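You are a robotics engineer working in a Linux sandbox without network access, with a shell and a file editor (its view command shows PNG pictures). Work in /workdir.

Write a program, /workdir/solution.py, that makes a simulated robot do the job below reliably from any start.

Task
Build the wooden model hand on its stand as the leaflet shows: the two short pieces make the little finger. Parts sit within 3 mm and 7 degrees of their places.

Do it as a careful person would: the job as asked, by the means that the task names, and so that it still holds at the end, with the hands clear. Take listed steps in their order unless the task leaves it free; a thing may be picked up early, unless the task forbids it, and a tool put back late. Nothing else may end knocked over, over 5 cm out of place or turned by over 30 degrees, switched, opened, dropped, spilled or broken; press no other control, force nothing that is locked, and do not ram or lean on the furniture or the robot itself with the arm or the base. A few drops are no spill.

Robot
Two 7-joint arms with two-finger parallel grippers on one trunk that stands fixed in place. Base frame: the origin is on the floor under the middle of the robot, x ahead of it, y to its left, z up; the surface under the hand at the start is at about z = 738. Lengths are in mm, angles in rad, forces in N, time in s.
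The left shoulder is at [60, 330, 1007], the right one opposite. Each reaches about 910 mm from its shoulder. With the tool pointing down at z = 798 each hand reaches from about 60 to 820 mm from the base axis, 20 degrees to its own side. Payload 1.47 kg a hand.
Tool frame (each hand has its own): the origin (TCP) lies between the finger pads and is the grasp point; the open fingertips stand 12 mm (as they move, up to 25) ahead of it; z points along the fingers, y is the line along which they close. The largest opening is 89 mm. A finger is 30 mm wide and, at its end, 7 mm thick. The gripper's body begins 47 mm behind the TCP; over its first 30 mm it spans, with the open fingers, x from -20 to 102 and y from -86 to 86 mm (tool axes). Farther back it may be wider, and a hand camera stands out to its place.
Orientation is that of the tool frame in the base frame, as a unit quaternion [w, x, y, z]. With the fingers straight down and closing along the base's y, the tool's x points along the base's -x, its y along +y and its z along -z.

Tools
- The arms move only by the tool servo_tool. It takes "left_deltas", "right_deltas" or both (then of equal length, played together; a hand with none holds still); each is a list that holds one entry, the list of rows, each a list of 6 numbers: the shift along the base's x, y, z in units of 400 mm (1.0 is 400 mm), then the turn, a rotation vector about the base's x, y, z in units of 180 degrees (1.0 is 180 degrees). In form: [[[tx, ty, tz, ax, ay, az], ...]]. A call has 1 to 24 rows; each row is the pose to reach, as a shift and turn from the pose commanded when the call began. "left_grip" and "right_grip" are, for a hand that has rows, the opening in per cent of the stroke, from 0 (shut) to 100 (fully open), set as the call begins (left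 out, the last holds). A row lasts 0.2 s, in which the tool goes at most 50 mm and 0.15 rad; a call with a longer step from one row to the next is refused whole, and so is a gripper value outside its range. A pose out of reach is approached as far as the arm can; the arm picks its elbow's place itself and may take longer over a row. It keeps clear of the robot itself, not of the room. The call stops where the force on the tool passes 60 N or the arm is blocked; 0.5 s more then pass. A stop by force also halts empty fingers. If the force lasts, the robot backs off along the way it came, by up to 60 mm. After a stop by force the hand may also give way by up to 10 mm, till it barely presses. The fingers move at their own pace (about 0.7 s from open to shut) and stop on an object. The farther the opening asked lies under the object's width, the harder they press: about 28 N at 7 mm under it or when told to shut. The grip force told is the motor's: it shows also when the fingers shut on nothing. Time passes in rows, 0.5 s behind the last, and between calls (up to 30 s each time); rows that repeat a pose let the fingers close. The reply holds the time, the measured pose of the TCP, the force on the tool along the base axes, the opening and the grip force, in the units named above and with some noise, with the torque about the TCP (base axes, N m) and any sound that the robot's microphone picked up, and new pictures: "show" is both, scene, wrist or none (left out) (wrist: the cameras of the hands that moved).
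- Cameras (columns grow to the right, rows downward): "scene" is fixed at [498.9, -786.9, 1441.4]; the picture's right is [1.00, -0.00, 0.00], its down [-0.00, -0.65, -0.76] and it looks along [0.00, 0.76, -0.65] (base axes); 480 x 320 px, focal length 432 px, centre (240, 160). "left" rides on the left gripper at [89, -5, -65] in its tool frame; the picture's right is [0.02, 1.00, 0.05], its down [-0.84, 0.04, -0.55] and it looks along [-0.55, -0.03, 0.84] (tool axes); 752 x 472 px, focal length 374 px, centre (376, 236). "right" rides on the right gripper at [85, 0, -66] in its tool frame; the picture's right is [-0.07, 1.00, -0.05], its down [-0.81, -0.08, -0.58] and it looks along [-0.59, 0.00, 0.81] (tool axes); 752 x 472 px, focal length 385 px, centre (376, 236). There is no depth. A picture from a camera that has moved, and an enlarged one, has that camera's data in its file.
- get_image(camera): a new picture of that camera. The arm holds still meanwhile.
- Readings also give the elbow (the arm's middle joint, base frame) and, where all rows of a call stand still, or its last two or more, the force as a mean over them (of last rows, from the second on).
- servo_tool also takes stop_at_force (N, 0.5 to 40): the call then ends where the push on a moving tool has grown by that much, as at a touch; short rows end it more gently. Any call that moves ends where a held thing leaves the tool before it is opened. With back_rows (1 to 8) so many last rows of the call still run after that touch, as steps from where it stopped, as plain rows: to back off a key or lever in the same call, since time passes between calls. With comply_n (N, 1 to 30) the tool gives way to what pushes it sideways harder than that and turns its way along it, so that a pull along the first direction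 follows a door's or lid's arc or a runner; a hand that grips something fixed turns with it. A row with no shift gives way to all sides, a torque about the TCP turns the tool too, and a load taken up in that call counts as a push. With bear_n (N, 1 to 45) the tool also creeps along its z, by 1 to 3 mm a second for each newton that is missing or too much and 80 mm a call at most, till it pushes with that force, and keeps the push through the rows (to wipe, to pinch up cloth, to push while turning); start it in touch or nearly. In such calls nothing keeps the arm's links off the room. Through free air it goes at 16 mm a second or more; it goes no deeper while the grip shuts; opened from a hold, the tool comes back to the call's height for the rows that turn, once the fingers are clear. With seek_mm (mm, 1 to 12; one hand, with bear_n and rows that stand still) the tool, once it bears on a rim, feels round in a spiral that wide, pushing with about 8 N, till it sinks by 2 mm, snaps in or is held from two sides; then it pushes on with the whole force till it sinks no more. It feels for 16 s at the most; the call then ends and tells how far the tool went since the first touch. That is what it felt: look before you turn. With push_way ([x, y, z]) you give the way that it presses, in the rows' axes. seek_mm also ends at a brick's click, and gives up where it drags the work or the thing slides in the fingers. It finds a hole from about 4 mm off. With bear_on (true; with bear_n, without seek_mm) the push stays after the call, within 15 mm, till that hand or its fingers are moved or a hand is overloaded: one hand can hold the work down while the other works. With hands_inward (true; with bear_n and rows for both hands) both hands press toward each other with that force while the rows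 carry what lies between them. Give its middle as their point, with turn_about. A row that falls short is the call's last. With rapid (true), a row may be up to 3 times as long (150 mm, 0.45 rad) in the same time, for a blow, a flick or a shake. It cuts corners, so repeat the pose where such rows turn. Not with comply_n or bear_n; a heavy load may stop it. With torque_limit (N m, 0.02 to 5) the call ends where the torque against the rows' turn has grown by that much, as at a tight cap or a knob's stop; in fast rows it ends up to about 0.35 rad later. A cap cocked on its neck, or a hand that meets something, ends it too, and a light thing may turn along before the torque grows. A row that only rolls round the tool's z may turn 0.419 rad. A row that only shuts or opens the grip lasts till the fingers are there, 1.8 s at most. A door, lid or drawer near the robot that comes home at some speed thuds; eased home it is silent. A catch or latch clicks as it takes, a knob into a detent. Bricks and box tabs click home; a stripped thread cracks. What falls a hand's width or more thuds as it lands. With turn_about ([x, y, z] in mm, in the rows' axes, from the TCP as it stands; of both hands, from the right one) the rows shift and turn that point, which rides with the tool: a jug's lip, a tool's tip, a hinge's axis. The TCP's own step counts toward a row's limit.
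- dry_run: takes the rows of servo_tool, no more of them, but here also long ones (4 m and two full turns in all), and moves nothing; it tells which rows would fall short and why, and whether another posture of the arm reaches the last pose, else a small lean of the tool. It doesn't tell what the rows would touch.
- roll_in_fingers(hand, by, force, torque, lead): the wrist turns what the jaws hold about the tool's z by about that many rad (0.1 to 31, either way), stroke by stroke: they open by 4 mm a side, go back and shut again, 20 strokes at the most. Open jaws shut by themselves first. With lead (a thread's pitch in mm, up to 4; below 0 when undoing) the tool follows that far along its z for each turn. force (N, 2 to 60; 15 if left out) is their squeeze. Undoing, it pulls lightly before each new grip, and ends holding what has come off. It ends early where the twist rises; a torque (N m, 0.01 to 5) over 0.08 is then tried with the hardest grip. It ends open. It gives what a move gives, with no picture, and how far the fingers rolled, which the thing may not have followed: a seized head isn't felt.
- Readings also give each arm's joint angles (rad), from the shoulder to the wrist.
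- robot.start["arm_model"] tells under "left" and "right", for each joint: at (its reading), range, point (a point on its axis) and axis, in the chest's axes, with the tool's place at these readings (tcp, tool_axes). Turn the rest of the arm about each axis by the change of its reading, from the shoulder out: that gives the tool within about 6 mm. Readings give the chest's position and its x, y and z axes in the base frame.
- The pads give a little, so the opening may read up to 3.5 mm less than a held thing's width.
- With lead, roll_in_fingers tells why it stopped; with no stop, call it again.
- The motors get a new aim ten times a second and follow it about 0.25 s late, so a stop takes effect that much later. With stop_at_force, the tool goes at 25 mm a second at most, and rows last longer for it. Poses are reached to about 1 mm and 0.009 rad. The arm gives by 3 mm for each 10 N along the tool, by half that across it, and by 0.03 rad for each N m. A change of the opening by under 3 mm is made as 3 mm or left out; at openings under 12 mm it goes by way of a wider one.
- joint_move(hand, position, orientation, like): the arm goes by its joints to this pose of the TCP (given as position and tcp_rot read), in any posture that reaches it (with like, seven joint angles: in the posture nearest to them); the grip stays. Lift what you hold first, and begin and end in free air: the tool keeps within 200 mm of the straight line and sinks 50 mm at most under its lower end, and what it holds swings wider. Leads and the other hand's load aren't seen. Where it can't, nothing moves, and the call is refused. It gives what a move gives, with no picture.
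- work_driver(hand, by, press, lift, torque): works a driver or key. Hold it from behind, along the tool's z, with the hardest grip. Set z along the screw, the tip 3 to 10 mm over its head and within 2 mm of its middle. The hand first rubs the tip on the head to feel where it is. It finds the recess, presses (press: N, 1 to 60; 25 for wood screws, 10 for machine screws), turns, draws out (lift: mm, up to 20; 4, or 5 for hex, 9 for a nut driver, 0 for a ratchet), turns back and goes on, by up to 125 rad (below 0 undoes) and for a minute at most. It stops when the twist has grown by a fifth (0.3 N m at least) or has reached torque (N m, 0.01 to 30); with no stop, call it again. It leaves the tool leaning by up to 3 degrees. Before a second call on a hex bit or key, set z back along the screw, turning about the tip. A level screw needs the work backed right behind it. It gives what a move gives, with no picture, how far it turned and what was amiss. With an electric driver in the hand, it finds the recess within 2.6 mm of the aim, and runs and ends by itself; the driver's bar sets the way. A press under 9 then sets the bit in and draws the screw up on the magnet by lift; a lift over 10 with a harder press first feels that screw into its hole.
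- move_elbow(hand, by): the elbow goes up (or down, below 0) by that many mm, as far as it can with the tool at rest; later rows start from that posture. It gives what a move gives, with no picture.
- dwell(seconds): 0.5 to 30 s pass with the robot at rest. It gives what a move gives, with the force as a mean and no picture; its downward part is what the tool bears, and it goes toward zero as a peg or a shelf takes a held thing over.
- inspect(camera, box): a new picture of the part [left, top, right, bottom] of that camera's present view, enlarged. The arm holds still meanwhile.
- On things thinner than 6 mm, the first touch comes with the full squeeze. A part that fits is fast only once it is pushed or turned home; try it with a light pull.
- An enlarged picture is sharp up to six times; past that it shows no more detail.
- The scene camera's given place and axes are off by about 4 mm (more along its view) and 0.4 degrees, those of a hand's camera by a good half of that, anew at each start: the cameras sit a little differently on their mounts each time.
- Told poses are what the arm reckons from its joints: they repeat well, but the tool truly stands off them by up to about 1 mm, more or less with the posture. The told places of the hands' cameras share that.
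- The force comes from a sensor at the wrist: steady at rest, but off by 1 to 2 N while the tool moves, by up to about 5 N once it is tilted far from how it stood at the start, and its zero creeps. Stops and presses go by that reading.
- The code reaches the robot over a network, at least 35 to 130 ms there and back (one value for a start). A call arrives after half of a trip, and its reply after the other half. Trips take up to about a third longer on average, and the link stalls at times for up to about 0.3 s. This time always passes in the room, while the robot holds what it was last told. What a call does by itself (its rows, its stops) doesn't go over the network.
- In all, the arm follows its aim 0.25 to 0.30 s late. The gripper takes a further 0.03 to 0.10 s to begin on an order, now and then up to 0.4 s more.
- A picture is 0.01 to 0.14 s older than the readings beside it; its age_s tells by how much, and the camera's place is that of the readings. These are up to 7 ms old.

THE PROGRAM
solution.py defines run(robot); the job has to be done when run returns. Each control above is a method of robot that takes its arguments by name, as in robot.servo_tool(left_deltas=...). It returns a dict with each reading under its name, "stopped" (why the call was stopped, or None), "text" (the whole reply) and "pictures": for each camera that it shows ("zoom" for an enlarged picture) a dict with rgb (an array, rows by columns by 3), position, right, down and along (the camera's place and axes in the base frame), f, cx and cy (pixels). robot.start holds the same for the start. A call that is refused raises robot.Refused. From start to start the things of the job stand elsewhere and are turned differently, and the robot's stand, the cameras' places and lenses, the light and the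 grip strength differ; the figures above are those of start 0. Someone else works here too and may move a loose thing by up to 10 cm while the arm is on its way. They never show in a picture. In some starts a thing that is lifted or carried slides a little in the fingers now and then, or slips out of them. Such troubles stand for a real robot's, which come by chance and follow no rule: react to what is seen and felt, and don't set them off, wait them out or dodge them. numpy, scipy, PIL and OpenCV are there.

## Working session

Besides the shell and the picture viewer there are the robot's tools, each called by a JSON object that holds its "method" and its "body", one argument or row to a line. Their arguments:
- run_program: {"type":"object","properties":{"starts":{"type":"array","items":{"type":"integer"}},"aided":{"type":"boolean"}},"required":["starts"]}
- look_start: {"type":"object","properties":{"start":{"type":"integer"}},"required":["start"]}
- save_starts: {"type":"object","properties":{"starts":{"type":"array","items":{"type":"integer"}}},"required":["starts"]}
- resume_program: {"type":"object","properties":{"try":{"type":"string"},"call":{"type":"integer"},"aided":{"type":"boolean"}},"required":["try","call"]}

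Start 0 reads:
time: 0.0
left_position: [369.0, 131.6, 1072.7]
left_tcp_rot: [0.0, 0.0, 1.0, 0.0]
left_ft_force: [0.0, 0.0, 0.0]
left_moment: [0.0, 0.0, 0.0]
left_opening: 88.7
left_grip_force: 0.1
left_joint angles: [0.766, -0.384, -0.159, 2.112, -0.061, 1.41, -2.513]
left_elbow: [21.0, 379.0, 1298.0]
right_position: [381.3, -262.0, 1080.9]
right_tcp_rot: [-0.001, 0.001, 1.0, 0.0]
right_ft_force: [0.0, 0.0, 0.0]
right_moment: [0.0, 0.0, 0.0]
right_opening: 88.7
right_grip_force: 0.1
right_joint angles: [1.1, -0.67, -0.616, 2.169, -0.367, 1.55, -2.539]
right_elbow: [18.8, -475.8, 1262.8]
chest position: [-0.0, -0.0, 1007.1]
chest axes: [[1.0, -0.0005, 0.0], [0.0005, 1.0, 0.0], [0.0, 0.0, 1.0]]
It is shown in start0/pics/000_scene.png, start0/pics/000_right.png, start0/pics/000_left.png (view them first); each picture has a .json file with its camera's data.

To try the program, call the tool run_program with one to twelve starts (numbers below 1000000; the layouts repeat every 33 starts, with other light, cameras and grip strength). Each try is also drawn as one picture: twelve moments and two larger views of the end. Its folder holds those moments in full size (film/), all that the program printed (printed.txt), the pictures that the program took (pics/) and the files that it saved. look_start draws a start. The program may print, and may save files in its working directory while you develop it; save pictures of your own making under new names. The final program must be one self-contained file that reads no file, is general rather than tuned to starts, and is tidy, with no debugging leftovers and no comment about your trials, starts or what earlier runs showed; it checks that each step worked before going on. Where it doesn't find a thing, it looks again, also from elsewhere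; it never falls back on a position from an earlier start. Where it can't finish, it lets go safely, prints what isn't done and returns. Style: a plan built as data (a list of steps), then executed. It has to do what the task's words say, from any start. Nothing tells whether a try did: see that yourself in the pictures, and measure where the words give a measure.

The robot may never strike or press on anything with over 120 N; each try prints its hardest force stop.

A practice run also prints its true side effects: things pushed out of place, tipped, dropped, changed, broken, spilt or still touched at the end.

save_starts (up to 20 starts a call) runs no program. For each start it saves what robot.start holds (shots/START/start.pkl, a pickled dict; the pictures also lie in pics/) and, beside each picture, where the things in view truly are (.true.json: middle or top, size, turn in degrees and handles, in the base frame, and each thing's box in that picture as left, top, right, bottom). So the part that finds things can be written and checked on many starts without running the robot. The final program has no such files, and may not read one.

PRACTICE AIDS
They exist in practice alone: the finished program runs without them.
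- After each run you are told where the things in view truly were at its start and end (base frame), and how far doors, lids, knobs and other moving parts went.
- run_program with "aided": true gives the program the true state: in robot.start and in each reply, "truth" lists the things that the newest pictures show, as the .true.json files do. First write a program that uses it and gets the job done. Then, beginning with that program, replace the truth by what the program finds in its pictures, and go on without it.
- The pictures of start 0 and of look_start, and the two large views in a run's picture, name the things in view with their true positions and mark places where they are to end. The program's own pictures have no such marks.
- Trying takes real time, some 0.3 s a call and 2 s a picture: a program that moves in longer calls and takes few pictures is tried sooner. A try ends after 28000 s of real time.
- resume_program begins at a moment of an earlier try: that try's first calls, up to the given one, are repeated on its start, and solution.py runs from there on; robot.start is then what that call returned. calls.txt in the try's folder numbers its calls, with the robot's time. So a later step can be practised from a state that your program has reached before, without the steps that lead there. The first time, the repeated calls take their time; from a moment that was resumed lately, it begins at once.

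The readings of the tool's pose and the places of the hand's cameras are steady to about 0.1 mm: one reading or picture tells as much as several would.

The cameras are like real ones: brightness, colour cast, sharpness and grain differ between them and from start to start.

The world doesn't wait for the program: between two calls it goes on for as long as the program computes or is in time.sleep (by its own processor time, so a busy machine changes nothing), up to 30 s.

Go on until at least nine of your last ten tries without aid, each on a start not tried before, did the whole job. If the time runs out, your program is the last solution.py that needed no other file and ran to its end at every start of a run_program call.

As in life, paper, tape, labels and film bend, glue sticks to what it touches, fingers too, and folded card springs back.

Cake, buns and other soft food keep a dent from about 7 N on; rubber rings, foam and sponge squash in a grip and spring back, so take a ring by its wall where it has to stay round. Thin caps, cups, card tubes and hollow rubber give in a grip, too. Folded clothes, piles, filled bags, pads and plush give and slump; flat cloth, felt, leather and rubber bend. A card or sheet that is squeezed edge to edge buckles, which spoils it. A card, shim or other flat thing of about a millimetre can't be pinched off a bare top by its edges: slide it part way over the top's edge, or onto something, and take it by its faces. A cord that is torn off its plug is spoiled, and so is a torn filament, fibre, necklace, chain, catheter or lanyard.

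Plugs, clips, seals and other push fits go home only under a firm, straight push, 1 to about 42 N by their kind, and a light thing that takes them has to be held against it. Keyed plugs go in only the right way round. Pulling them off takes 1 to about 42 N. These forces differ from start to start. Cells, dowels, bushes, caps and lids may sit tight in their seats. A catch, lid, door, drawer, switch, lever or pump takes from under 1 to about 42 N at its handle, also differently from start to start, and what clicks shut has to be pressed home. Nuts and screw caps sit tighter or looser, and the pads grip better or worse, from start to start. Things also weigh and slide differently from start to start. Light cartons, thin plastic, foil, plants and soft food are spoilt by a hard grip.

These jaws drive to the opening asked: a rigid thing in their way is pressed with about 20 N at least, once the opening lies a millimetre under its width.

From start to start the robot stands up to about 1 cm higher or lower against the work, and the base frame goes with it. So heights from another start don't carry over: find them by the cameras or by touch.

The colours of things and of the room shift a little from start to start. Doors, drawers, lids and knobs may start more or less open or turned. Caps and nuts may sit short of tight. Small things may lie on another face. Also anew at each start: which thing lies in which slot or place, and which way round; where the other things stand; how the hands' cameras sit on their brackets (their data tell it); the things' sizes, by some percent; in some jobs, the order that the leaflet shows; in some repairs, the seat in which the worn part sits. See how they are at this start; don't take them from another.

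```bash
cd /workdir; ls -laR . | head -50; cat start0/pics/*.json
```

```text
.:
total 16
drwxr-xr-x  4 agent agent 4096 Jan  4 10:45 .
drwxr-xr-x 22 root  root  4096 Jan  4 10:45 ..
drwxr-xr-x  2 agent agent 4096 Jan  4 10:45 pics
drwxr-xr-x  3 agent agent 4096 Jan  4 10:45 start0

./pics:
total 8
drwxr-xr-x 2 agent agent 4096 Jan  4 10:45 .
drwxr-xr-x 4 agent agent 4096 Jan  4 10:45 ..

./start0:
total 12
drwxr-xr-x 3 agent agent 4096 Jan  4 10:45 .
drwxr-xr-x 4 agent agent 4096 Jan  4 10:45 ..
drwxr-xr-x 2 agent agent 4096 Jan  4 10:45 pics

./start0/pics:
total 1340
drwxr-xr-x 2 agent agent   4096 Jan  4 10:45 .
drwxr-xr-x 3 agent agent   4096 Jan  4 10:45 ..
-rw-r--r-- 1 agent agent    197 Jan  1  1970 000_left.json
-rw-r--r-- 1 agent agent 548287 Jan  1  1970 000_left.png
-rw-r--r-- 1 agent agent    197 Jan  1  1970 000_right.json
-rw-r--r-- 1 agent agent 521161 Jan  1  1970 000_right.png
-rw-r--r-- 1 agent agent    194 Jan  1  1970 000_scene.json
-rw-r--r-- 1 agent agent 274849 Jan  1  1970 000_scene.png
{"position": [280.2, 126.2, 1138.1], "right": [-0.0178, 0.9985, -0.0521], "down": [0.8354, 0.0435, 0.548], "along": [0.5494, -0.0338, -0.8349], "f": 373.7, "cx": 376.0, "cy": 236.0, "age_s": 0.018}{"position": [296.8, -261.4, 1146.8], "right": [0.0671, 0.9965, 0.0495], "down": [0.8078, -0.0834, 0.5836], "along": [0.5857, 0.0008, -0.8105], "f": 385.1, "cx": 376.0, "cy": 236.0, "age_s": 0.032}{"position": [498.9, -786.9, 1441.4], "right": [1.0, -0.0014, 0.0], "down": [-0.0009, -0.6547, -0.7559], "along": [0.0011, 0.7559, -0.6547], "f": 432.3, "cx": 240.0, "cy": 160.0, "age_s": 0.033}
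```

View /workdir/start0/pics/000_scene.png

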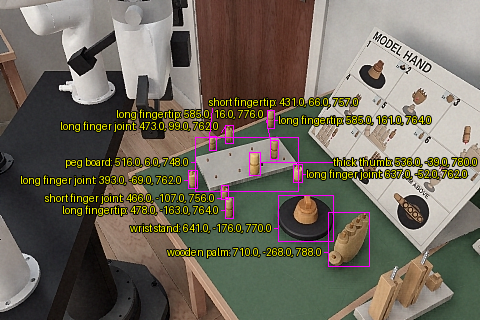

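View /workdir/start0/pics/000_right.png

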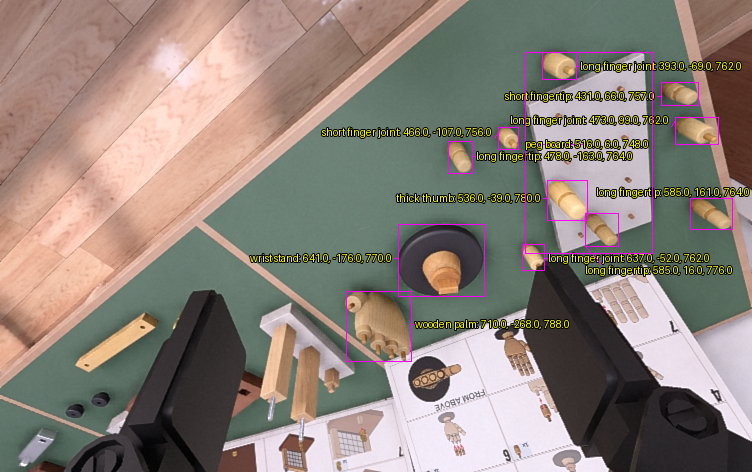

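View /workdir/start0/pics/000_left.png

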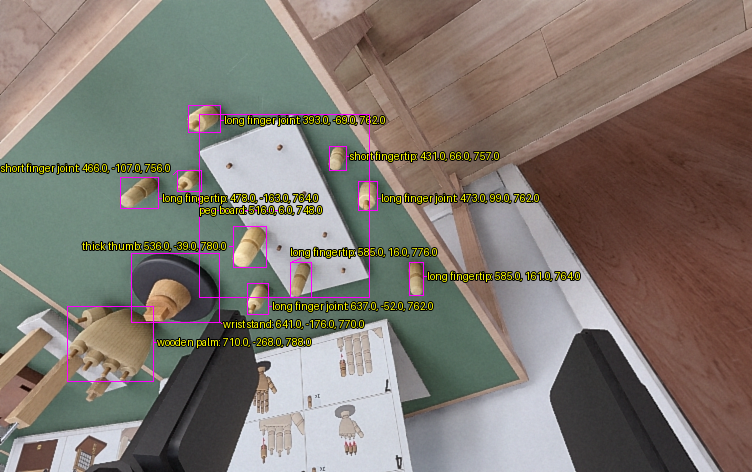

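{"method": "save_starts", "body": {
  "starts": [0,1,2,3,4,5,6,7,8,9,10,11,12,13,14,15,16,17,18,19]
}}

```text
shots/0: start.pkl, pics/000_scene.true.json, pics/000_right.true.json, pics/000_left.true.json
shots/1: start.pkl, pics/000_scene.true.json, pics/000_right.true.json, pics/000_left.true.json
shots/2: start.pkl, pics/000_scene.true.json, pics/000_right.true.json, pics/000_left.true.json
shots/3: start.pkl, pics/000_scene.true.json, pics/000_right.true.json, pics/000_left.true.json
shots/4: start.pkl, pics/000_scene.true.json, pics/000_right.true.json, pics/000_left.true.json
shots/5: start.pkl, pics/000_scene.true.json, pics/000_right.true.json, pics/000_left.true.json
shots/6: start.pkl, pics/000_scene.true.json, pics/000_right.true.json, pics/000_left.true.json
shots/7: start.pkl, pics/000_scene.true.json, pics/000_right.true.json, pics/000_left.true.json
shots/8: start.pkl, pics/000_scene.true.json, pics/000_right.true.json, pics/000_left.true.json
shots/9: start.pkl, pics/000_scene.true.json, pics/000_right.true.json, pics/000_left.true.json
shots/10: start.pkl, pics/000_scene.true.json, pics/000_right.true.json, pics/000_left.true.json
shots/11: start.pkl, pics/000_scene.true.json, pics/000_right.true.json, pics/000_left.true.json
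shots/12: start.pkl, pics/000_scene.true.json, pics/000_right.true.json, pics/000_left.true.json
shots/13: start.pkl, pics/000_scene.true.json, pics/000_right.true.json, pics/000_left.true.json
shots/14: start.pkl, pics/000_scene.true.json, pics/000_right.true.json, pics/000_left.true.json
shots/15: start.pkl, pics/000_scene.true.json, pics/000_right.true.json, pics/000_left.true.json
shots/16: start.pkl, pics/000_scene.true.json, pics/000_right.true.json, pics/000_left.true.json
shots/17: start.pkl, pics/000_scene.true.json, pics/000_right.true.json, pics/000_left.true.json
shots/18: start.pkl, pics/000_scene.true.json, pics/000_right.true.json, pics/000_left.true.json
shots/19: start.pkl, pics/000_scene.true.json, pics/000_right.true.json, pics/000_left.true.json
```

{"method": "save_starts", "body": {
  "starts": [20,21,22,23,24,25,26,27,28,29,30,31,32,33,34,35,66,67,68,99]
}}

```text
shots/20: start.pkl, pics/000_scene.true.json, pics/000_right.true.json, pics/000_left.true.json
shots/21: start.pkl, pics/000_scene.true.json, pics/000_right.true.json, pics/000_left.true.json
shots/22: start.pkl, pics/000_scene.true.json, pics/000_right.true.json, pics/000_left.true.json
shots/23: start.pkl, pics/000_scene.true.json, pics/000_right.true.json, pics/000_left.true.json
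shots/24: start.pkl, pics/000_scene.true.json, pics/000_right.true.json, pics/000_left.true.json
shots/25: start.pkl, pics/000_scene.true.json, pics/000_right.true.json, pics/000_left.true.json
shots/26: start.pkl, pics/000_scene.true.json, pics/000_right.true.json, pics/000_left.true.json
shots/27: start.pkl, pics/000_scene.true.json, pics/000_right.true.json, pics/000_left.true.json
shots/28: start.pkl, pics/000_scene.true.json, pics/000_right.true.json, pics/000_left.true.json
shots/29: start.pkl, pics/000_scene.true.json, pics/000_right.true.json, pics/000_left.true.json
shots/30: start.pkl, pics/000_scene.true.json, pics/000_right.true.json, pics/000_left.true.json
shots/31: start.pkl, pics/000_scene.true.json, pics/000_right.true.json, pics/000_left.true.json
shots/32: start.pkl, pics/000_scene.true.json, pics/000_right.true.json, pics/000_left.true.json
shots/33: start.pkl, pics/000_scene.true.json, pics/000_right.true.json, pics/000_left.true.json
shots/34: start.pkl, pics/000_scene.true.json, pics/000_right.true.json, pics/000_left.true.json
shots/35: start.pkl, pics/000_scene.true.json, pics/000_right.true.json, pics/000_left.true.json
shots/66: start.pkl, pics/000_scene.true.json, pics/000_right.true.json, pics/000_left.true.json
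shots/67: start.pkl, pics/000_scene.true.json, pics/000_right.true.json, pics/000_left.true.json
shots/68: start.pkl, pics/000_scene.true.json, pics/000_right.true.json, pics/000_left.true.json
shots/99: start.pkl, pics/000_scene.true.json, pics/000_right.true.json, pics/000_left.true.json
```

{"method": "look_start", "body": {
  "start": 1
}}

```text
time: 0.0
left_position: [378.3, 101.2, 1085.4]
left_tcp_rot: [0.0, 0.0, 1.0, 0.0]
left_ft_force: [0.0, 0.0, 0.0]
left_moment: [0.0, 0.0, 0.0]
left_opening: 88.7
left_grip_force: 0.0
left_joint angles: [0.878, -0.3, -0.215, 2.0, -0.063, 1.435, -2.459]
left_elbow: [45.1, 366.1, 1301.8]
right_position: [426.6, -248.4, 1073.4]
right_tcp_rot: [0.001, 0.001, 1.0, 0.0]
right_ft_force: [0.0, 0.0, 0.0]
right_moment: [0.0, 0.0, 0.0]
right_opening: 88.7
right_grip_force: 0.1
right_joint angles: [1.506, -0.714, -0.901, 2.051, -0.539, 1.581, -2.403]
right_elbow: [90.2, -498.7, 1250.0]
chest position: [-0.1, 0.1, 1006.8]
chest axes: [[1.0, -0.0005, 0.0], [0.0005, 1.0, 0.0], [0.0, 0.0, 1.0]]
pictures: runs/003_start1/pics/000_scene.png, runs/003_start1/pics/000_right.png, runs/003_start1/pics/000_left.png
```

```bash
cd /workdir; cat shots/0/pics/000_scene.true.json; echo; cat shots/0/pics/000_right.true.json | head -c 1500; ls shots/0/pics; python3 -c "
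import pickle
d=pickle.load(open('shots/0/start.pkl','rb'))
for k,v in d.items():
    if k!='pictures': print(k,v)
for k,v in d['pictures'].items(): print(k,{a:(b.shape if a=='rgb' else b) for a,b in v.items()})
"; nproc; free -g; python3 -m pip list 2>/dev/null
```

```text
{"time_s": 0.0, "things": [{"name": "wrist stand", "centre": [641.0, -176.0, 770.0], "size": [117.0, 117.0, 66.0], "yaw": 92.0, "tilt": 0, "foot_top_z": [737.0, 803.0], "box": [278, 195, 333, 241]}, {"name": "wooden palm", "centre": [710.0, -268.0, 788.0], "size": [109.0, 35.0, 101.0], "yaw": 46.0, "tilt": 0, "foot_top_z": [738.0, 838.0], "box": [328, 212, 369, 266]}, {"name": "long finger joint", "centre": [393.0, -69.0, 762.0], "size": [20.0, 20.0, 50.0], "yaw": -94.0, "tilt": 0, "foot_top_z": [738.0, 787.0], "box": [188, 170, 197, 188]}, {"name": "long fingertip", "centre": [478.0, -163.0, 764.0], "size": [18.0, 18.0, 52.0], "yaw": -6.0, "tilt": 0, "foot_top_z": [738.0, 790.0], "box": [225, 197, 233, 218]}, {"name": "long finger joint", "centre": [473.0, 99.0, 762.0], "size": [20.0, 20.0, 50.0], "yaw": 154.0, "tilt": 0, "foot_top_z": [738.0, 787.0], "box": [225, 125, 233, 143]}, {"name": "long fingertip", "centre": [585.0, 161.0, 764.0], "size": [18.0, 18.0, 52.0], "yaw": 152.0, "tilt": 0, "foot_top_z": [738.0, 790.0], "box": [267, 110, 274, 128]}, {"name": "long finger joint", "centre": [637.0, -52.0, 762.0], "size": [20.0, 20.0, 50.0], "yaw": 53.0, "tilt": 0, "foot_top_z": [738.0, 787.0], "box": [293, 164, 302, 182]}, {"name": "long fingertip", "centre": [585.0, 16.0, 776.0], "size": [18.0, 18.0, 52.0], "yaw": -32.0, "tilt": 0, "foot_top_z": [750.0, 802.0], "box": [270, 140, 278, 159]}, {"name": "short finger joint", "centre": [466.0, -107.0, 756.0], "size": [17.0, 17.0, 37.0], "yaw": 127.0, "tilt":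 0, "foot_top_z": [738.0, 775.0], "box": [221, 185, 228, 199]}, {"name": "short fingertip", "centre": [431.0, 66.0, 757.0], "size": [16.0, 16.0, 38.0], "yaw": -150.0, "tilt": 0, "foot_top_z": [738.0, 776.0], "box": [209, 136, 216, 150]}, {"name": "thick thumb", "centre": [536.0, -39.0, 780.0], "size": [24.0, 24.0, 60.0], "yaw": 70.0, "tilt": 0, "foot_top_z": [750.0, 810.0], "box": [249, 152, 260, 175]}, {"name": "peg board", "centre": [516.0, 6.0, 748.0], "size": [117.0, 224.0, 20.0], "yaw": -69.0, "tilt": 0, "foot_top_z": [737.0, 758.0], "box": [195, 137, 298, 191]}]}
{"time_s": 0.0, "things": [{"name": "wrist stand", "centre": [641.0, -176.0, 770.0], "size": [117.0, 117.0, 66.0], "yaw": 92.0, "tilt": 0, "foot_top_z": [737.0, 803.0], "box": [398, 224, 484, 296]}, {"name": "wooden palm", "centre": [710.0, -268.0, 788.0], "size": [109.0, 35.0, 101.0], "yaw": 46.0, "tilt": 0, "foot_top_z": [738.0, 838.0], "box": [346, 291, 411, 361]}, {"name": "long finger joint", "centre": [393.0, -69.0, 762.0], "size": [20.0, 20.0, 50.0], "yaw": -94.0, "tilt": 0, "foot_top_z": [738.0, 787.0], "box": [542, 52, 576, 79]}, {"name": "long fingertip", "centre": [478.0, -163.0, 764.0], "size": [18.0, 18.0, 52.0], "yaw": -6.0, "tilt": 0, "foot_top_z": [738.0, 790.0], "box": [448, 141, 472, 173]}, {"name": "long finger joint", "centre": [473.0, 99.0, 762.0], "size": [20.0, 20.0, 50.0], "yaw": 154.0, "tilt": 0, "foot_top_z": [738.0, 787.0], "box": [675, 117, 718, 144]}, {"name": "long fingertip", "centre": [585.0, 161.0, 764.0], "size": [18.0, 18.0, 52.0], "yaw": 152.0, "tilt": 0, "foot_top_z": [738.0, 790.0], "box": [690, 198, 732, 229]}, {"name": "long finger joint", "centre": [637.0, -52.0, 762.0], "size": [20.0, 20.0, 50.0], "yaw": 53.0, "tilt": 0, "foot_top_z": [738.0, 787.0], "box": [522, 244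, 544, 270]}, {"name": "long fingertip", "centre": [585.0, 16.0, 776.0], "size": [18.0, 18.0, 52.0], "yaw": -32.0, "tilt": 0, "foot_top_z": [750.0, 802.0], "box": [585, 213, 618, 246]}, {"name": "short finger joint", "centre": [466.0, -107.0, 756.0], "size": [17.0, 17.0, 3000_left.json
000_left.png
000_left.true.json
000_right.json
000_right.png
000_right.true.json
000_scene.json
000_scene.png
000_scene.true.json
stopped None
text time: 0.0
left_position: [369.0, 131.6, 1072.7]
left_tcp_rot: [0.0, 0.0, 1.0, 0.0]
left_ft_force: [0.0, 0.0, 0.0]
left_moment: [0.0, 0.0, 0.0]
left_opening: 88.7
left_grip_force: 0.1
left_joint angles: [0.766, -0.384, -0.159, 2.112, -0.061, 1.41, -2.513]
left_elbow: [21.0, 379.0, 1298.0]
right_position: [381.3, -262.0, 1080.9]
right_tcp_rot: [-0.001, 0.001, 1.0, 0.0]
right_ft_force: [0.0, 0.0, 0.0]
right_moment: [0.0, 0.0, 0.0]
right_opening: 88.7
right_grip_force: 0.1
right_joint angles: [1.1, -0.67, -0.616, 2.169, -0.367, 1.55, -2.539]
right_elbow: [18.8, -475.8, 1262.8]
chest position: [-0.0, -0.0, 1007.1]
chest axes: [[1.0, -0.0005, 0.0], [0.0005, 1.0, 0.0], [0.0, 0.0, 1.0]]
time 0.0
left_position [369.0, 131.6, 1072.7]
left_tcp_rot [0.0, 0.0, 1.0, 0.0]
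left_ft_force [0.0, 0.0, 0.0]
left_moment [0.0, 0.0, 0.0]
left_opening 88.7
left_grip_force 0.1
left_joint angles [0.766, -0.384, -0.159, 2.112, -0.061, 1.41, -2.513]
left_elbow [21.0, 379.0, 1298.0]
right_position [381.3, -262.0, 1080.9]
right_tcp_rot [-0.001, 0.001, 1.0, 0.0]
right_ft_force [0.0, 0.0, 0.0]
right_moment [0.0, 0.0, 0.0]
right_opening 88.7
right_grip_force 0.1
right_joint angles [1.1, -0.67, -0.616, 2.169, -0.367, 1.55, -2.539]
right_elbow [18.8, -475.8, 1262.8]
chest position [-0.0, -0.0, 1007.1]
chest axes [[1.0, -0.0005, 0.0], [0.0005, 1.0, 0.0], [0.0, 0.0, 1.0]]
arm_model {'left': {'at': [0.76585, -0.38397, -0.1583, 2.11115, -0.06039, 1.41075, -2.51293], 'range': [[-3.05433, 3.05433], [-2.02458, 2.05949], [-3.05433, 3.05433], [-0.05236, 3.15905], [-3.05433, 3.05433], [-1.65806, 3.10669], [-3.05433, 3.05433]], 'point': [[60.0, 330.0, 0.0], [60.0, 330.0, 0.0], [-19.1, 406.1, 271.7], [21.3, 378.7, 291.1], [307.5, 176.4, 312.7], [307.5, 176.4, 312.7], [369.0, 131.8, 215.7]], 'axis': [[0.0, 0.0, -1.0], [0.6931, 0.7208, 0.0], [0.27, -0.2596, -0.9272], [0.5791, 0.8131, -0.059], [-0.7985, 0.5804, 0.1598], [0.588, 0.8089, 0.0005], [0.0001, -0.0007, 1.0]], 'slides': [False, False, False, False, False, False, False], 'tcp': [369.0, 131.9, 65.9], 'tool_axes': [[-1.0, -0.0001, 0.0001], [-0.0001, 1.0, 0.0007], [-0.0001, 0.0007, -1.0]]}, 'right': {'at': [1.09903, -0.67056, -0.6168, 2.16875, -0.36722, 1.55038, -2.54015], 'range': [[-3.05433, 3.05433], [-2.02458, 2.05949], [-3.05433, 3.05433], [-0.05236, 3.15905], [-3.05433, 3.05433], [-1.65806, 3.10669], [-3.05433, 3.05433]], 'point': [[60.0, -330.0, 0.0], [60.0, -330.0, 0.0], [-22.7, -492.2, 229.6], [19.6, -476.1, 256.2], [319.1, -304.7, 320.9], [319.1, -304.7, 320.9], [381.7, -261.8, 223.8]], 'axis': [[0.0, 0.0, 1.0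], [-0.8907, 0.4545, 0.0], [-0.2824, -0.5535, 0.7835], [-0.5207, 0.7744, 0.3594], [0.8249, 0.5649, -0.0222], [-0.565, 0.8251, 0.0004], [-0.0017, -0.0006, -1.0]], 'slides': [False, False, False, False, False, False, False], 'tcp': [381.4, -261.9, 74.0], 'tool_axes': [[-1.0, 0.0009, 0.0017], [0.0009, 1.0, -0.0006], [-0.0017, -0.0006, -1.0]]}}
scene {'position': array([ 498.9, -786.9, 1441.4]), 'right': array([ 1.    , -0.0014,  0.    ]), 'down': array([-0.0009, -0.6547, -0.7559]), 'along': array([ 0.0011,  0.7559, -0.6547]), 'f': 432.3, 'cx': 240.0, 'cy': 160.0, 'age_s': 0.033, 'rgb': (320, 480, 3)}
right {'position': array([ 296.8, -261.4, 1146.8]), 'right': array([0.0671, 0.9965, 0.0495]), 'down': array([ 0.8078, -0.0834,  0.5836]), 'along': array([ 5.857e-01,  8.000e-04, -8.105e-01]), 'f': 385.1, 'cx': 376.0, 'cy': 236.0, 'age_s': 0.032, 'rgb': (472, 752, 3)}
left {'position': array([ 280.2,  126.2, 1138.1]), 'right': array([-0.0178,  0.9985, -0.0521]), 'down': array([0.8354, 0.0435, 0.548 ]), 'along': array([ 0.5494, -0.0338, -0.8349]), 'f': 373.7, 'cx': 376.0, 'cy': 236.0, 'age_s': 0.018, 'rgb': (472, 752, 3)}
2
               total        used        free      shared  buff/cache   available
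Mem:               3           0           3           0           0           3
Swap:              0           0           0
```

View /workdir/runs/003_start1/pics/000_scene.png

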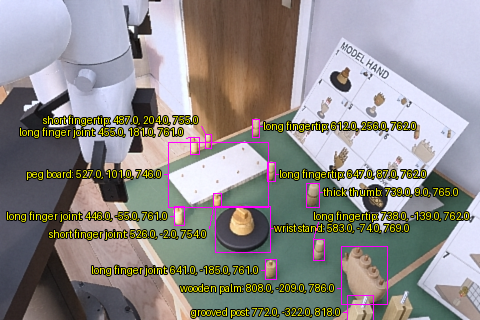

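View /workdir/runs/003_start1/pics/000_right.png

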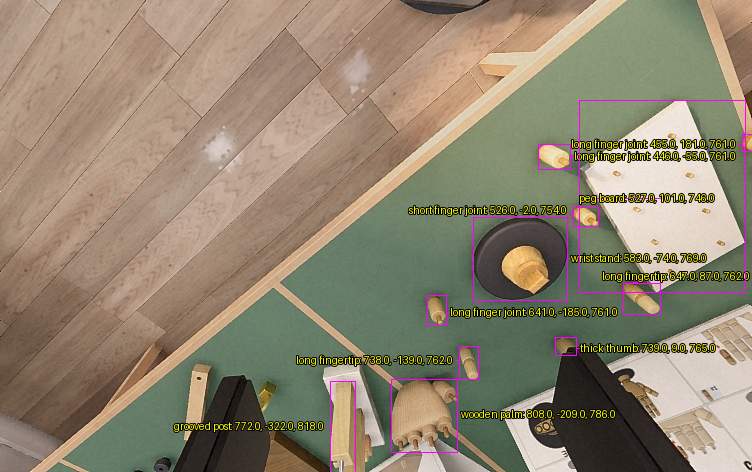

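```bash
cd /workdir; mkdir -p dev; cat > dev/tab.py <<'E'
import json,glob,os,pickle,numpy as np
for s in sorted(map(int,os.listdir('shots'))):
    T={}
    for c in ['scene','right','left']:
        for t in json.load(open(f'shots/{s}/pics/000_{c}.true.json'))['things']:
            T[(t['name'],tuple(t.get('centre',t.get('top',[]))))]=t
    print('---',s,len(T))
    for k in sorted(T):
        t=T[k]; print('  ',t['name'],t.get('centre'),t['size'],t['yaw'],t['tilt'],t['foot_top_z'],{a:b for a,b in t.items() if a not in('name','centre','size','yaw','tilt','foot_top_z','box')} or '')
E
python3 dev/tab.py > dev/tab.txt; grep -E "^---|palm|stand" dev/tab.txt | paste - - - | sed 's/\.0//g'; python3 -c "import cv2,scipy,numpy,sys;print(cv2.__version__,scipy.__version__,numpy.__version__,sys.version)"; python3 -c "import torch" ; python3 -c "import sklearn"; python3 -c "import matplotlib"; which gcc g++ cc clang
```

```text
--- 0 12	   wooden palm [710, -268, 788] [109, 35, 101] 46 0 [738, 838] 	   wrist stand [641, -176, 770] [117, 117, 66] 92 0 [737, 803] 
--- 1 13	   wooden palm [808, -209, 786] [109, 35, 101] -64 0 [735, 837] 	   wrist stand [583, -74, 769] [117, 117, 66] 137 0 [736, 802] 
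--- 2 15	   wooden palm [604, -194, 792] [102, 33, 95] 148 0 [744, 839] 	   wrist stand [666, 29, 775] [110, 110, 62] 101 0 [744, 806] 
--- 3 12	   wooden palm [816, -179, 782] [99, 32, 92] -96 0 [737, 828] 	   wrist stand [626, -78, 767] [106, 106, 60] 95 0 [737, 796] 
--- 4 16	   wooden palm [705, -323, 778] [98, 32, 91] -169 0 [732, 823] 	   wrist stand [587, -46, 762] [105, 105, 59] -64 0 [732, 791] 
--- 5 12	   wooden palm [614, -112, 786] [102, 33, 95] 153 0 [738, 833] 	   wrist stand [769, 13, 769] [109, 109, 62] -52 0 [738, 800] 
--- 6 12	   wooden palm [755, -26, 797] [102, 33, 95] 89 0 [749, 845] 	   wrist stand [613, 169, 781] [110, 110, 62] -23 0 [749, 812] 
--- 7 15	   wooden palm [842, 26, 783] [97, 31, 90] -50 0 [738, 828] 	   wrist stand [624, 70, 768] [104, 104, 59] -33 0 [739, 797] 
--- 8 16	   wooden palm [756, -295, 790] [96, 31, 89] 5 0 [745, 834] 	   wrist stand [660, -107, 774] [103, 103, 58] -62 0 [745, 803] 
--- 9 13	   wooden palm [732, 466, 781] [105, 34, 97] 78 0 [732, 830] 	   wrist stand [596, 461, 764] [113, 113, 64] -105 0 [732, 796] 
--- 10 12	   wooden palm [686, 24, 791] [100, 32, 93] -139 0 [745, 837] 	   wrist stand [620, 113, 775] [107, 107, 60] -38 0 [745, 805] 
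--- 11 14	   wooden palm [785, -271, 796] [99, 32, 92] 24 0 [750, 842] 	   wrist stand [631, -46, 780] [106, 106, 60] -119 0 [750, 810] 
--- 12 16	   wooden palm [545, -34, 783] [98, 32, 91] -133 0 [738, 829] 	   wrist stand [361, -129, 768] [105, 105, 59] -70 0 [738, 797] 
--- 13 16	   wooden palm [653, -279, 795] [108, 35, 101] 115 0 [745, 846] 	   wrist stand [687, -68, 778] [116, 116, 66] -103 0 [745, 811] 
--- 14 15	   wooden palm [531, -272, 795] [109, 35, 101] 2 0 [745, 846] 	   wrist stand [602, -104, 778] [117, 117, 66] -65 0 [745, 811] 
--- 15 12	   wooden palm [705, -276, 791] [104, 34, 97] -118 0 [743, 840] 	   wrist stand [621, -79, 775] [112, 112, 63] 69 0 [743, 806] 
--- 16 13	   wooden palm [862, -56, 790] [97, 31, 90] 37 0 [745, 836] 	   wrist stand [710, 64, 775] [105, 105, 59] 67 0 [745, 804] 
--- 17 16	   wooden palm [678, -247, 787] [101, 33, 94] 40 0 [740, 834] 	   wrist stand [602, -4, 771] [108, 108, 61] -58 0 [740, 801] 
--- 18 15	   wooden palm [651, -295, 780] [98, 32, 92] 174 0 [735, 826] 	   wrist stand [516, -198, 765] [106, 106, 60] -163 0 [735, 794] 
--- 19 12	   wooden palm [861, -277, 787] [95, 31, 88] -130 0 [743, 831] 	   wrist stand [710, -211, 772] [102, 102, 58] 105 0 [743, 801] 
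--- 20 15	   wooden palm [688, 24, 776] [100, 32, 93] -117 0 [730, 823] 	   wrist stand [606, 148, 760] [107, 107, 60] -53 0 [730, 791] 
--- 21 13	   wooden palm [514, 8, 783] [97, 31, 90] -2 0 [738, 828] 	   wrist stand [653, 139, 767] [104, 104, 59] 156 0 [737, 796] 
--- 22 13	   wooden palm [783, -6, 794] [108, 35, 101] 106 0 [743, 844] 	   wrist stand [650, 63, 776] [117, 117, 66] -8 0 [743, 809] 
--- 23 13	   wooden palm [817, -24, 787] [105, 34, 98] 126 0 [738, 835] 	   wrist stand [666, -207, 770] [113, 113, 64] -170 0 [738, 802] 
--- 24 13	   wooden palm [818, 147, 792] [99, 32, 92] 150 0 [746, 838] 	   wrist stand [620, 200, 776] [106, 106, 60] 151 0 [746, 806] 
--- 25 12	   wooden palm [578, -174, 780] [101, 33, 94] 121 0 [733, 827] 	   wrist stand [700, 2, 763] [109, 109, 61] -120 0 [733, 794] 
--- 26 12	   wooden palm [719, -201, 801] [110, 36, 102] -74 0 [749, 852] 	   wrist stand [700, -47, 783] [119, 119, 67] 154 0 [749, 816] 
--- 27 13	   wooden palm [720, 61, 797] [105, 34, 97] -125 0 [749, 846] 	   wrist stand [575, 240, 780] [113, 113, 64] -40 0 [749, 812] 
--- 28 16	   wooden palm [717, -372, 787] [99, 32, 92] 86 0 [741, 833] 	   wrist stand [716, -100, 771] [106, 106, 60] 77 0 [741, 801] 
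--- 29 12	   wooden palm [717, -214, 791] [98, 32, 91] -159 0 [745, 836] 	   wrist stand [586, 7, 775] [105, 105, 59] 141 0 [745, 805] 
--- 30 16	   wooden palm [527, -229, 784] [100, 32, 93] 29 0 [737, 830] 	   wrist stand [534, -98, 767] [108, 108, 61] -75 0 [737, 798] 
--- 31 14		
4.12.0 1.16.1 2.3.5 3.13.15 (main, Aug  5 2026, 12:25:43) [GCC 15.3.0]Traceback (most recent call last):
  File "/workdir/dev/tab.py", line 9, in <module>
    t=T[k]; print('  ',t['name'],t.get('centre'),t['size'],t['yaw'],t['tilt'],t['foot_top_z'],{a:b for a,b in t.items() if a not in('name','centre','size','yaw','tilt','foot_top_z','box')} or '')
                                                 ~^^^^^^^^
KeyError: 'size'
Traceback (most recent call last):
  File "<string>", line 1, in <module>
    import torch
ModuleNotFoundError: No module named 'torch'
Traceback (most recent call last):
  File "<string>", line 1, in <module>
    import sklearn
ModuleNotFoundError: No module named 'sklearn'
Traceback (most recent call last):
  File "<string>", line 1, in <module>
    import matplotlib
ModuleNotFoundError: No module named 'matplotlib'
which: no gcc in (/usr/local/sbin:/usr/local/bin:/usr/sbin:/usr/bin:/sbin:/bin)
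which: no g++ in (/usr/local/sbin:/usr/local/bin:/usr/sbin:/usr/bin:/sbin:/bin)
which: no cc in (/usr/local/sbin:/usr/local/bin:/usr/sbin:/usr/bin:/sbin:/bin)
which: no clang in (/usr/local/sbin:/usr/local/bin:/usr/sbin:/usr/bin:/sbin:/bin)
```

```bash
cd /workdir; python3 -c "
import cv2,numpy as np
ims=[cv2.imread(f'shots/{s}/pics/000_scene.png') for s in range(16)]
cv2.imwrite('dev/sheet.png',np.vstack([np.hstack(ims[i*4:i*4+4]) for i in range(4)]))
"
```

```text
(no output)
```

View /workdir/dev/sheet.png

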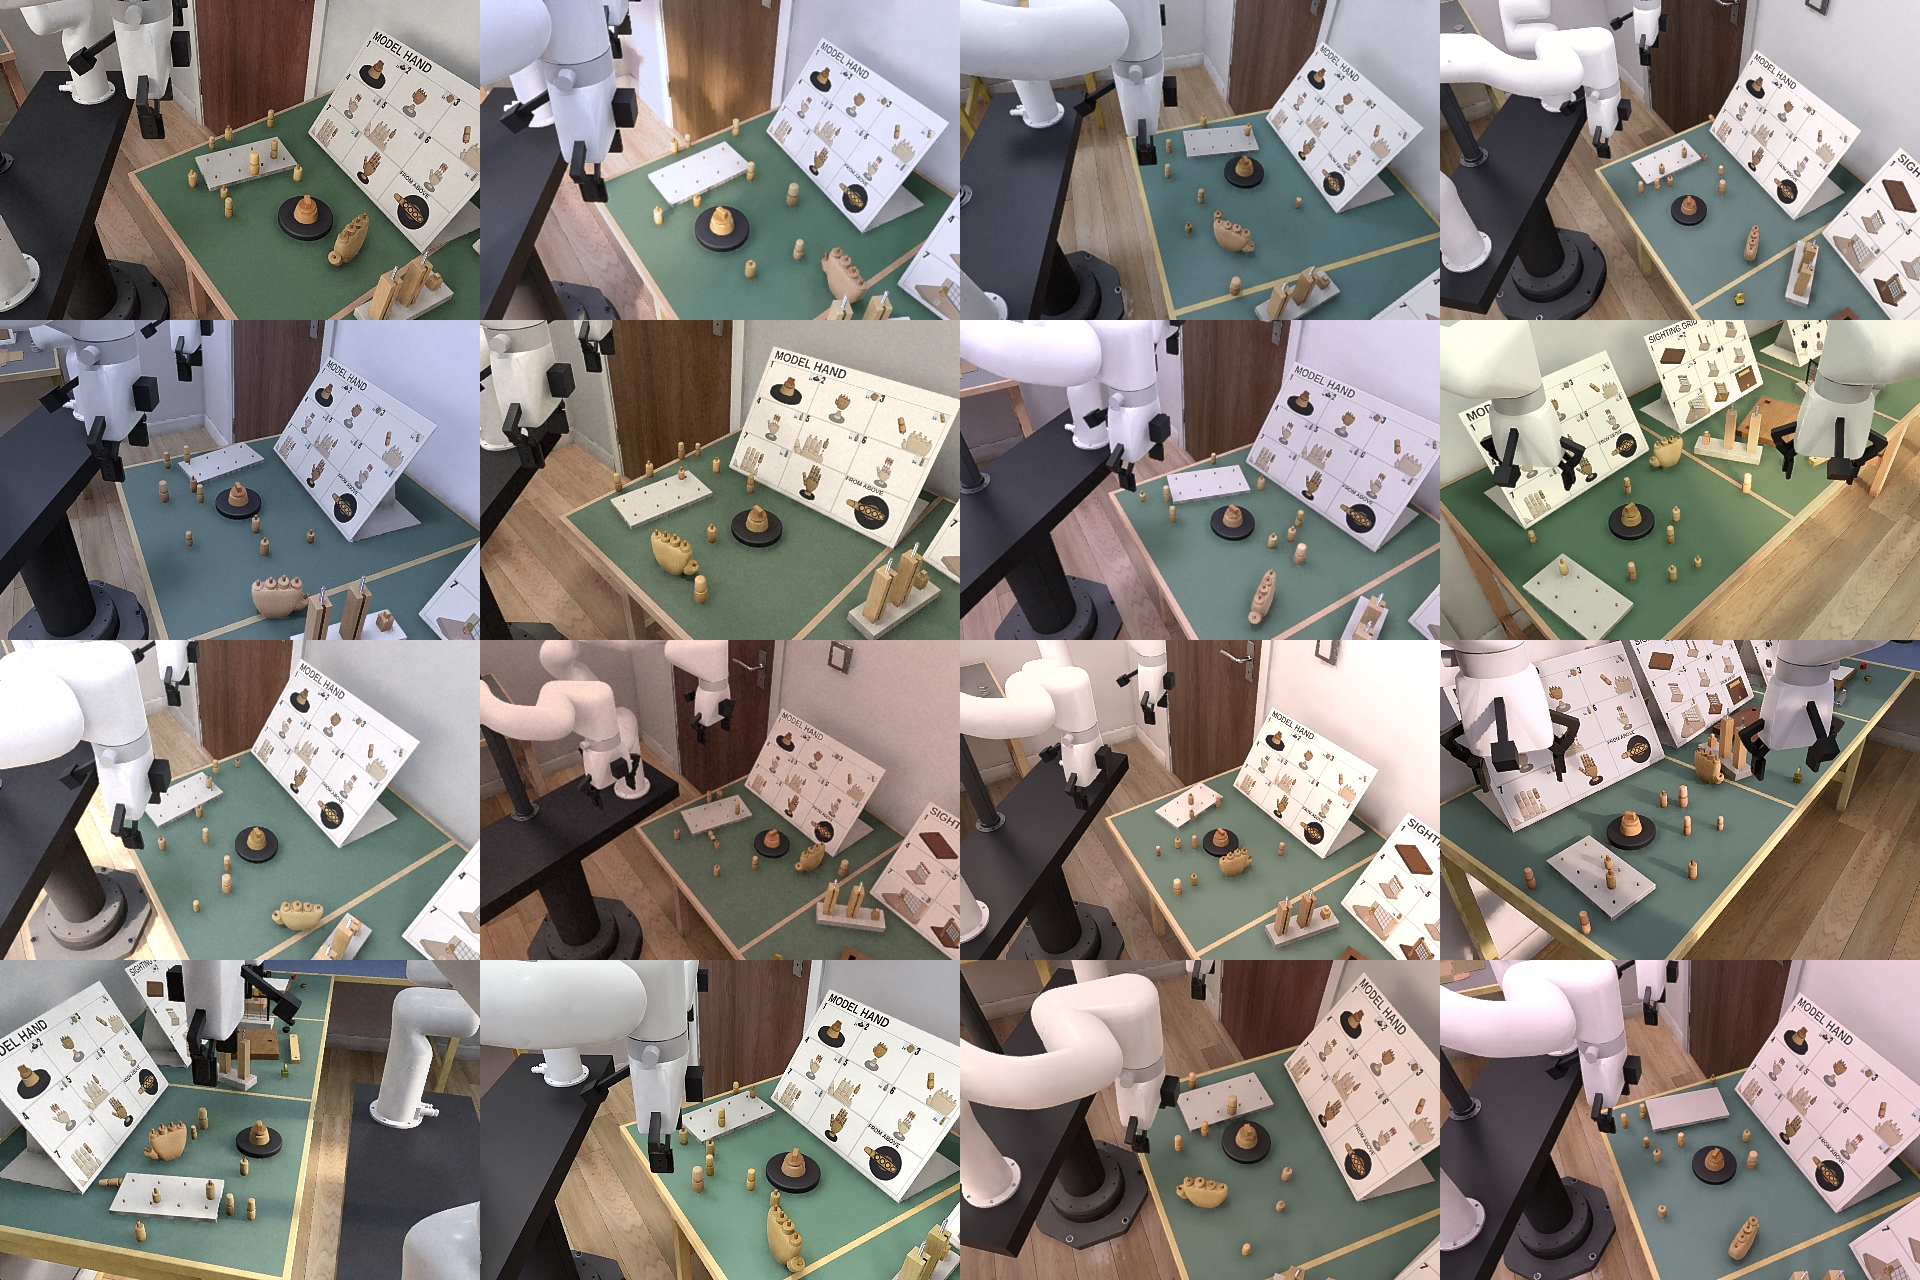

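```bash
cd /workdir; cat > dev/tab.py <<'E'
import json,glob,os,pickle,numpy as np
def load(s):
    T={}
    for c in ['scene','right','left']:
        for t in json.load(open(f'/workdir/shots/{s}/pics/000_{c}.true.json'))['things']:
            T[(t['name'],tuple(t.get('centre',t.get('top',[]))))]=t
    return [T[k] for k in sorted(T)]
if __name__=='__main__':
  for s in sorted(map(int,os.listdir('shots'))):
    T=load(s)
    d=pickle.load(open(f'shots/{s}/start.pkl','rb'))
    print('---',s,len(T),d['left_position'],d['left_tcp_rot'],d['right_position'],d['right_tcp_rot'],d['pictures']['scene']['position'],d['chest position'])
    for t in T:
        print('  ',t['name'],t.get('centre'),t.get('size'),t.get('yaw'),t.get('tilt'),t.get('foot_top_z'),{a:b for a,b in t.items() if a not in('name','centre','size','yaw','tilt','foot_top_z','box')} or '')
E
python3 dev/tab.py | sed 's/\.0\b//g' > dev/tab.txt; grep -E "^---" dev/tab.txt; echo; grep -vE " 0 \[" dev/tab.txt | cut -c1-200 | grep -B1 -v "^---" | cut -c1-150; cut -d[ -f1 dev/tab.txt | grep -v "^---" | sort | uniq -c
```

```text
--- 0 12 [369, 131.6, 1072.7] [0, 0, 1, 0] [381.3, -262, 1080.9] [-0.001, 0.001, 1, 0] [ 498.9 -786.9 1441.4] [-0, -0, 1007.1]
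--- 1 13 [378.3, 101.2, 1085.4] [0, 0, 1, 0] [426.6, -248.4, 1073.4] [0.001, 0.001, 1, 0] [ 595.9 -680.4 1477.3] [-0.1, 0.1, 1006.8]
--- 2 15 [418.7, 195.6, 1026.4] [0, 0.001, 1, -0.002] [435.5, -157.1, 1066.7] [0, 0, 1, 0] [ 489.1 -633.3 1513.1] [0.1, -0.2, 1006.9]
--- 3 12 [451.4, 221.9, 1067.9] [0, 0, 1, 0] [442, -137.6, 1052.2] [0, 0, 1, 0] [ 754.  -859.9 1778.9] [-0.2, -0.1, 1006.9]
--- 4 16 [442.4, 135.5, 981.2] [0, 0.001, 1, 0] [461.5, -294.9, 1007.6] [0.001, 0, 1, -0.001] [ 712.5 -784.5 1336.5] [-0, -0.2, 1007]
--- 5 12 [428.3, 176.3, 1047.7] [0, 0, 1, 0] [438.5, -147.1, 1038.1] [0, -0.001, 1, 0] [ 735.8 -689.9 1384.2] [0.1, -0.1, 1006.8]
--- 6 12 [379.8, 265, 1103.5] [0, 0, 1, 0] [494.2, -14.8, 1022.6] [0, 0, 1, 0] [ 839.8 -484.7 1485.1] [-0.1, 0, 1007]
--- 7 15 [487.8, 177.9, 984] [0, 0, 1, 0] [531.5, -281.2, 1014.8] [-0.001, -0.001, 1, 0.001] [ -31.5 -135.4 1474.3] [-0.2, 0, 1006.9]
--- 8 16 [436.5, 154.9, 993.1] [0, -0.001, 1, 0] [481.2, -280.2, 1015.1] [0.001, 0, 1, 0] [ 686.5 -676.7 1492.7] [-0.2, -0.1, 1007]
--- 9 13 [380.2, 426.3, 1072.3] [-0.001, 0, 1, -0.001] [383.8, 74.7, 1070] [0, -0.002, 1, -0.001] [1119.5 -336.4 1768.4] [-0.1, -0.1, 1007]
--- 10 12 [384.2, 258.6, 1075.7] [0, 0.001, 1, 0] [375, -112.8, 1078.7] [0.001, 0, 1, 0] [ 820.6 -766.4 1707.8] [0.2, -0, 1006.9]
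--- 11 14 [447.5, 118.8, 1048.3] [0, 0.001, 1, 0.002] [443.9, -281.6, 1000.1] [0, -0.001, 1, -0.001] [ -97.2   39.  1381.7] [0.2, 0.1, 1007]
--- 12 16 [368.4, 132.8, 1080.6] [0, 0, 1, 0] [407.6, -219.2, 1071.4] [0, 0, 1, 0] [ 199.6  646.1 1353.1] [0.2, -0.1, 1007.2]
--- 13 16 [442.6, 135.4, 995.6] [0, 0, 1, 0] [465, -279.3, 999.7] [0, 0.001, 1, 0.001] [ 570.2 -766.3 1400.3] [-0.1, -0.1, 1007]
--- 14 15 [444.3, 129.2, 1011.5] [0, 0, 1, 0] [435.5, -266.2, 995.3] [0, 0, 1, 0] [ 615.  -659.6 1592.3] [-0.1, -0.1, 1006.9]
--- 15 12 [433.4, 161.6, 1026.6] [0, 0.001, 1, 0] [427.4, -177.5, 1033.4] [0, 0.001, 1, 0] [ 629.3 -647.2 1568.7] [-0.1, 0, 1007]
--- 16 13 [398.7, 235.1, 1042.9] [-0.001, -0.003, 1, -0.001] [373.9, -114.8, 1084.8] [-0.001, -0.001, 1, 0] [ 738.  -513.6 1487.4] [0.1, 0.1, 1007]
--- 17 16 [356.6, 599.6, 1023.5] [0.001, -0.001, 1, -0.001] [442.9, -237.3, 1058.1] [-0.001, 0, 1, -0.001] [ 168.8  656.5 1634.5] [0.1, 0.1, 1006.9]
--- 18 15 [456.6, 71.3, 991.5] [0.001, 0.003, 1, 0.001] [394.5, -242.5, 1058.2] [0.001, 0, 1, 0.001] [ 766.5 -782.7 1368.8] [-0, 0.1, 1006.9]
--- 19 12 [387.7, 54.9, 1096.8] [0, 0, 1, 0] [410.4, -213.2, 1067.1] [0, 0, 1, -0.001] [ 661.1 -795.5 1507.8] [-0.1, 0, 1007.1]
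--- 20 15 [440.5, 302.6, 1000] [0.001, -0.001, 1, -0.001] [450.6, -104.2, 1003.5] [0, 0, 1, 0] [ 824.4 -287.5 1625.3] [0.2, -0.1, 1007.1]
--- 21 13 [393.8, 243.8, 1090.9] [0, 0, 1, 0] [386.7, -60.7, 1067.4] [0, 0, 1, 0] [ 828.6 -571.8 1330.2] [-0, 0.1, 1006.9]
--- 22 13 [448.4, 199.6, 1077.2] [0, 0, 1, 0] [453.5, -238.5, 1042.6] [0.001, -0.001, 1, 0.001] [ 748.5 -948.7 1617.1] [-0.1, -0, 1007.1]
--- 23 13 [435, 158.7, 1013.4] [0, 0, 1, 0] [398.9, -235.7, 1090.3] [0, 0.001, 1, 0] [ 758.9 -586.3 1548.3] [-0.2, 0, 1007]
--- 24 13 [348.8, 305.4, 1099.8] [0.003, 0.001, 1, -0.001] [541.3, -48.2, 1027.7] [0, 0, 1, 0] [ 996.  -296.2 1484.8] [-0.1, 0, 1006.8]
--- 25 12 [358.1, 158.1, 1086.9] [0, 0, 1, 0] [450, -195.5, 1051.4] [0, 0, 1, 0] [ 729.5 -628.  1537.1] [0, 0, 1007]
--- 26 12 [440, 144, 1043.6] [0, 0, 1, -0.001] [436.1, -253.6, 999.5] [0, 0, 1, 0] [ 846.3 -742.7 1377. ] [-0.1, 0, 1007.1]
--- 27 13 [434.5, 472, 1020.3] [0.001, 0.001, 1, 0.001] [387.5, 57.7, 1078] [0, 0, 1, 0] [ 871.5 -340.1 1449.8] [0, -0, 1006.9]
--- 28 16 [388.3, 51.8, 1094.9] [0, 0.001, 1, 0] [539.7, -376.6, 1025.3] [0.001, 0, 1, 0] [  53.6  -76.7 1562.4] [0, -0.1, 1006.9]
--- 29 12 [349.9, 176.5, 1097.4] [0, 0.001, 1, 0] [437.9, -148.9, 1064.8] [0, 0.001, 1, 0] [ 690.4 -617.  1557.7] [0, -0.1, 1007]
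--- 30 16 [442.8, 134.5, 983.8] [0, 0, 1, 0] [421.6, -191.1, 1037.5] [0, 0, 1, 0] [ 2.6210e+02 -6.0000e-01  1.7277e+03] [0.1, -0, 1006.9]
--- 31 14 [389, 508.9, 1076] [0, 0.001, 1, 0] [462.9, -2.2, 999.1] [0, 0, 1, 0] [1023.9 -382.  1381.4] [-0, -0, 1006.9]
--- 32 16 [465.9, 209.1, 998.4] [0.001, 0, 1, 0] [410.7, -214.1, 1044.4] [0, 0.001, 1, -0.001] [-227.7 -442.2 1747.4] [0.1, 0, 1007]
--- 33 13 [434.6, 158.8, 992.5] [0, 0, 1, 0] [393.6, -242.7, 1045.1] [0, 0, 1, 0] [ 399.2 -822.7 1383.4] [-0.2, 0.2, 1007.2]
--- 34 12 [433.1, 162.6, 1056.4] [0, 0.001, 1, 0] [420, -194.9, 1081] [0, 0.001, 1, 0] [ 728.4 -704.9 1428.3] [0.1, -0.3, 1006.9]
--- 35 15 [440.8, 140.3, 1004.9] [0, 0.001, 1, 0] [447.8, -229.6, 1096.9] [0, 0.001, 1, 0] [  294.1 -1332.8  1810.3] [-0.1, 0.1, 1006.9]
--- 66 14 [443.9, 131.6, 1025.4] [0, 0.001, 1, 0] [463.5, -227.7, 1062.4] [0, 0.002, 1, 0.002] [-151.2  159.5 1863.8] [-0, -0, 1007]
--- 67 14 [519.6, 224.5, 988] [0, 0.001, 1, 0] [426.7, -179.5, 1016.1] [-0.001, 0.002, 1, 0] [ 587.2 -587.  1567. ] [0.1, 0, 1007.1]
--- 68 15 [436, 154.4, 1055.3] [0.001, 0.001, 1, -0.001] [413, -207.8, 1067.8] [0, -0.001, 1, 0] [ 416.8 -820.6 1811. ] [0, -0.2, 1006.9]
--- 99 13 [368.5, 133.1, 1092.2] [0, 0, 1, 0] [420.3, -295.2, 1058.1] [-0.001, 0, 1, -0.001] [ 568.8 -984.3 1743.8] [0.1, 0, 1007.1]

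--- 3 12 [451.4, 221.9, 1067.9] [0, 0, 1, 0] [442, -137.6, 1052.2] [0, 0, 1, 0] [ 754.  -859.9 1778.9] [-0.2, -0.1, 1006.9]
   long fingertip [639, 335, 744] [17, 17, 47] 42 92 [733, 755] 
--
--- 9 13 [380.2, 426.3, 1072.3] [-0.001, 0, 1, -0.001] [383.8, 74.7, 1070] [0, -0.002, 1, -0.001] [1119.5 -336.4 1768.4] [-0.1, -0.1, 1007]
   short fingertip [433, 357, 739] [15, 15, 37] -113 94 [727, 751] 
--
--- 12 16 [368.4, 132.8, 1080.6] [0, 0, 1, 0] [407.6, -219.2, 1071.4] [0, 0, 1, 0] [ 199.6  646.1 1353.1] [0.2, -0.1, 1007.2]
   long fingertip [620, 77, 745] [16, 16, 47] -71 92 [733, 758] 
--
--- 15 12 [433.4, 161.6, 1026.6] [0, 0.001, 1, 0] [427.4, -177.5, 1033.4] [0, 0.001, 1, 0] [ 629.3 -647.2 1568.7] [-0.1, 0, 1007]
   peg board [524, 94, 753] [112, 215, 19] 114 180 [743, 762] 
--
--- 31 14 [389, 508.9, 1076] [0, 0.001, 1, 0] [462.9, -2.2, 999.1] [0, 0, 1, 0] [1023.9 -382.  1381.4] [-0, -0, 1006.9]
   door lever [437, 919, 1018] None None None None {'handles': [[368, 872, 1019]], 'moves': 'turns', 'axis': [-0.57, -0.82, 0], 'pivot': [459, 880, 10
   light switch rocker [755, 654, 1190] None None None None {'handles': [[755, 655, 1170]], 'moves': 'turns', 'axis': [0.82, -0.57, 0], 'pivot': [756,
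      1    door lever 
     36    grooved post 
     14    leaflet 
      1    light switch rocker 
    120    long finger joint 
    120    long fingertip 
     14    peep sight 
     39    peg board 
      5    post holder 
     40    short finger joint 
     40    short fingertip 
      1    sight stem 
     40    thick thumb 
     40    wooden palm 
     40    wrist stand 
```

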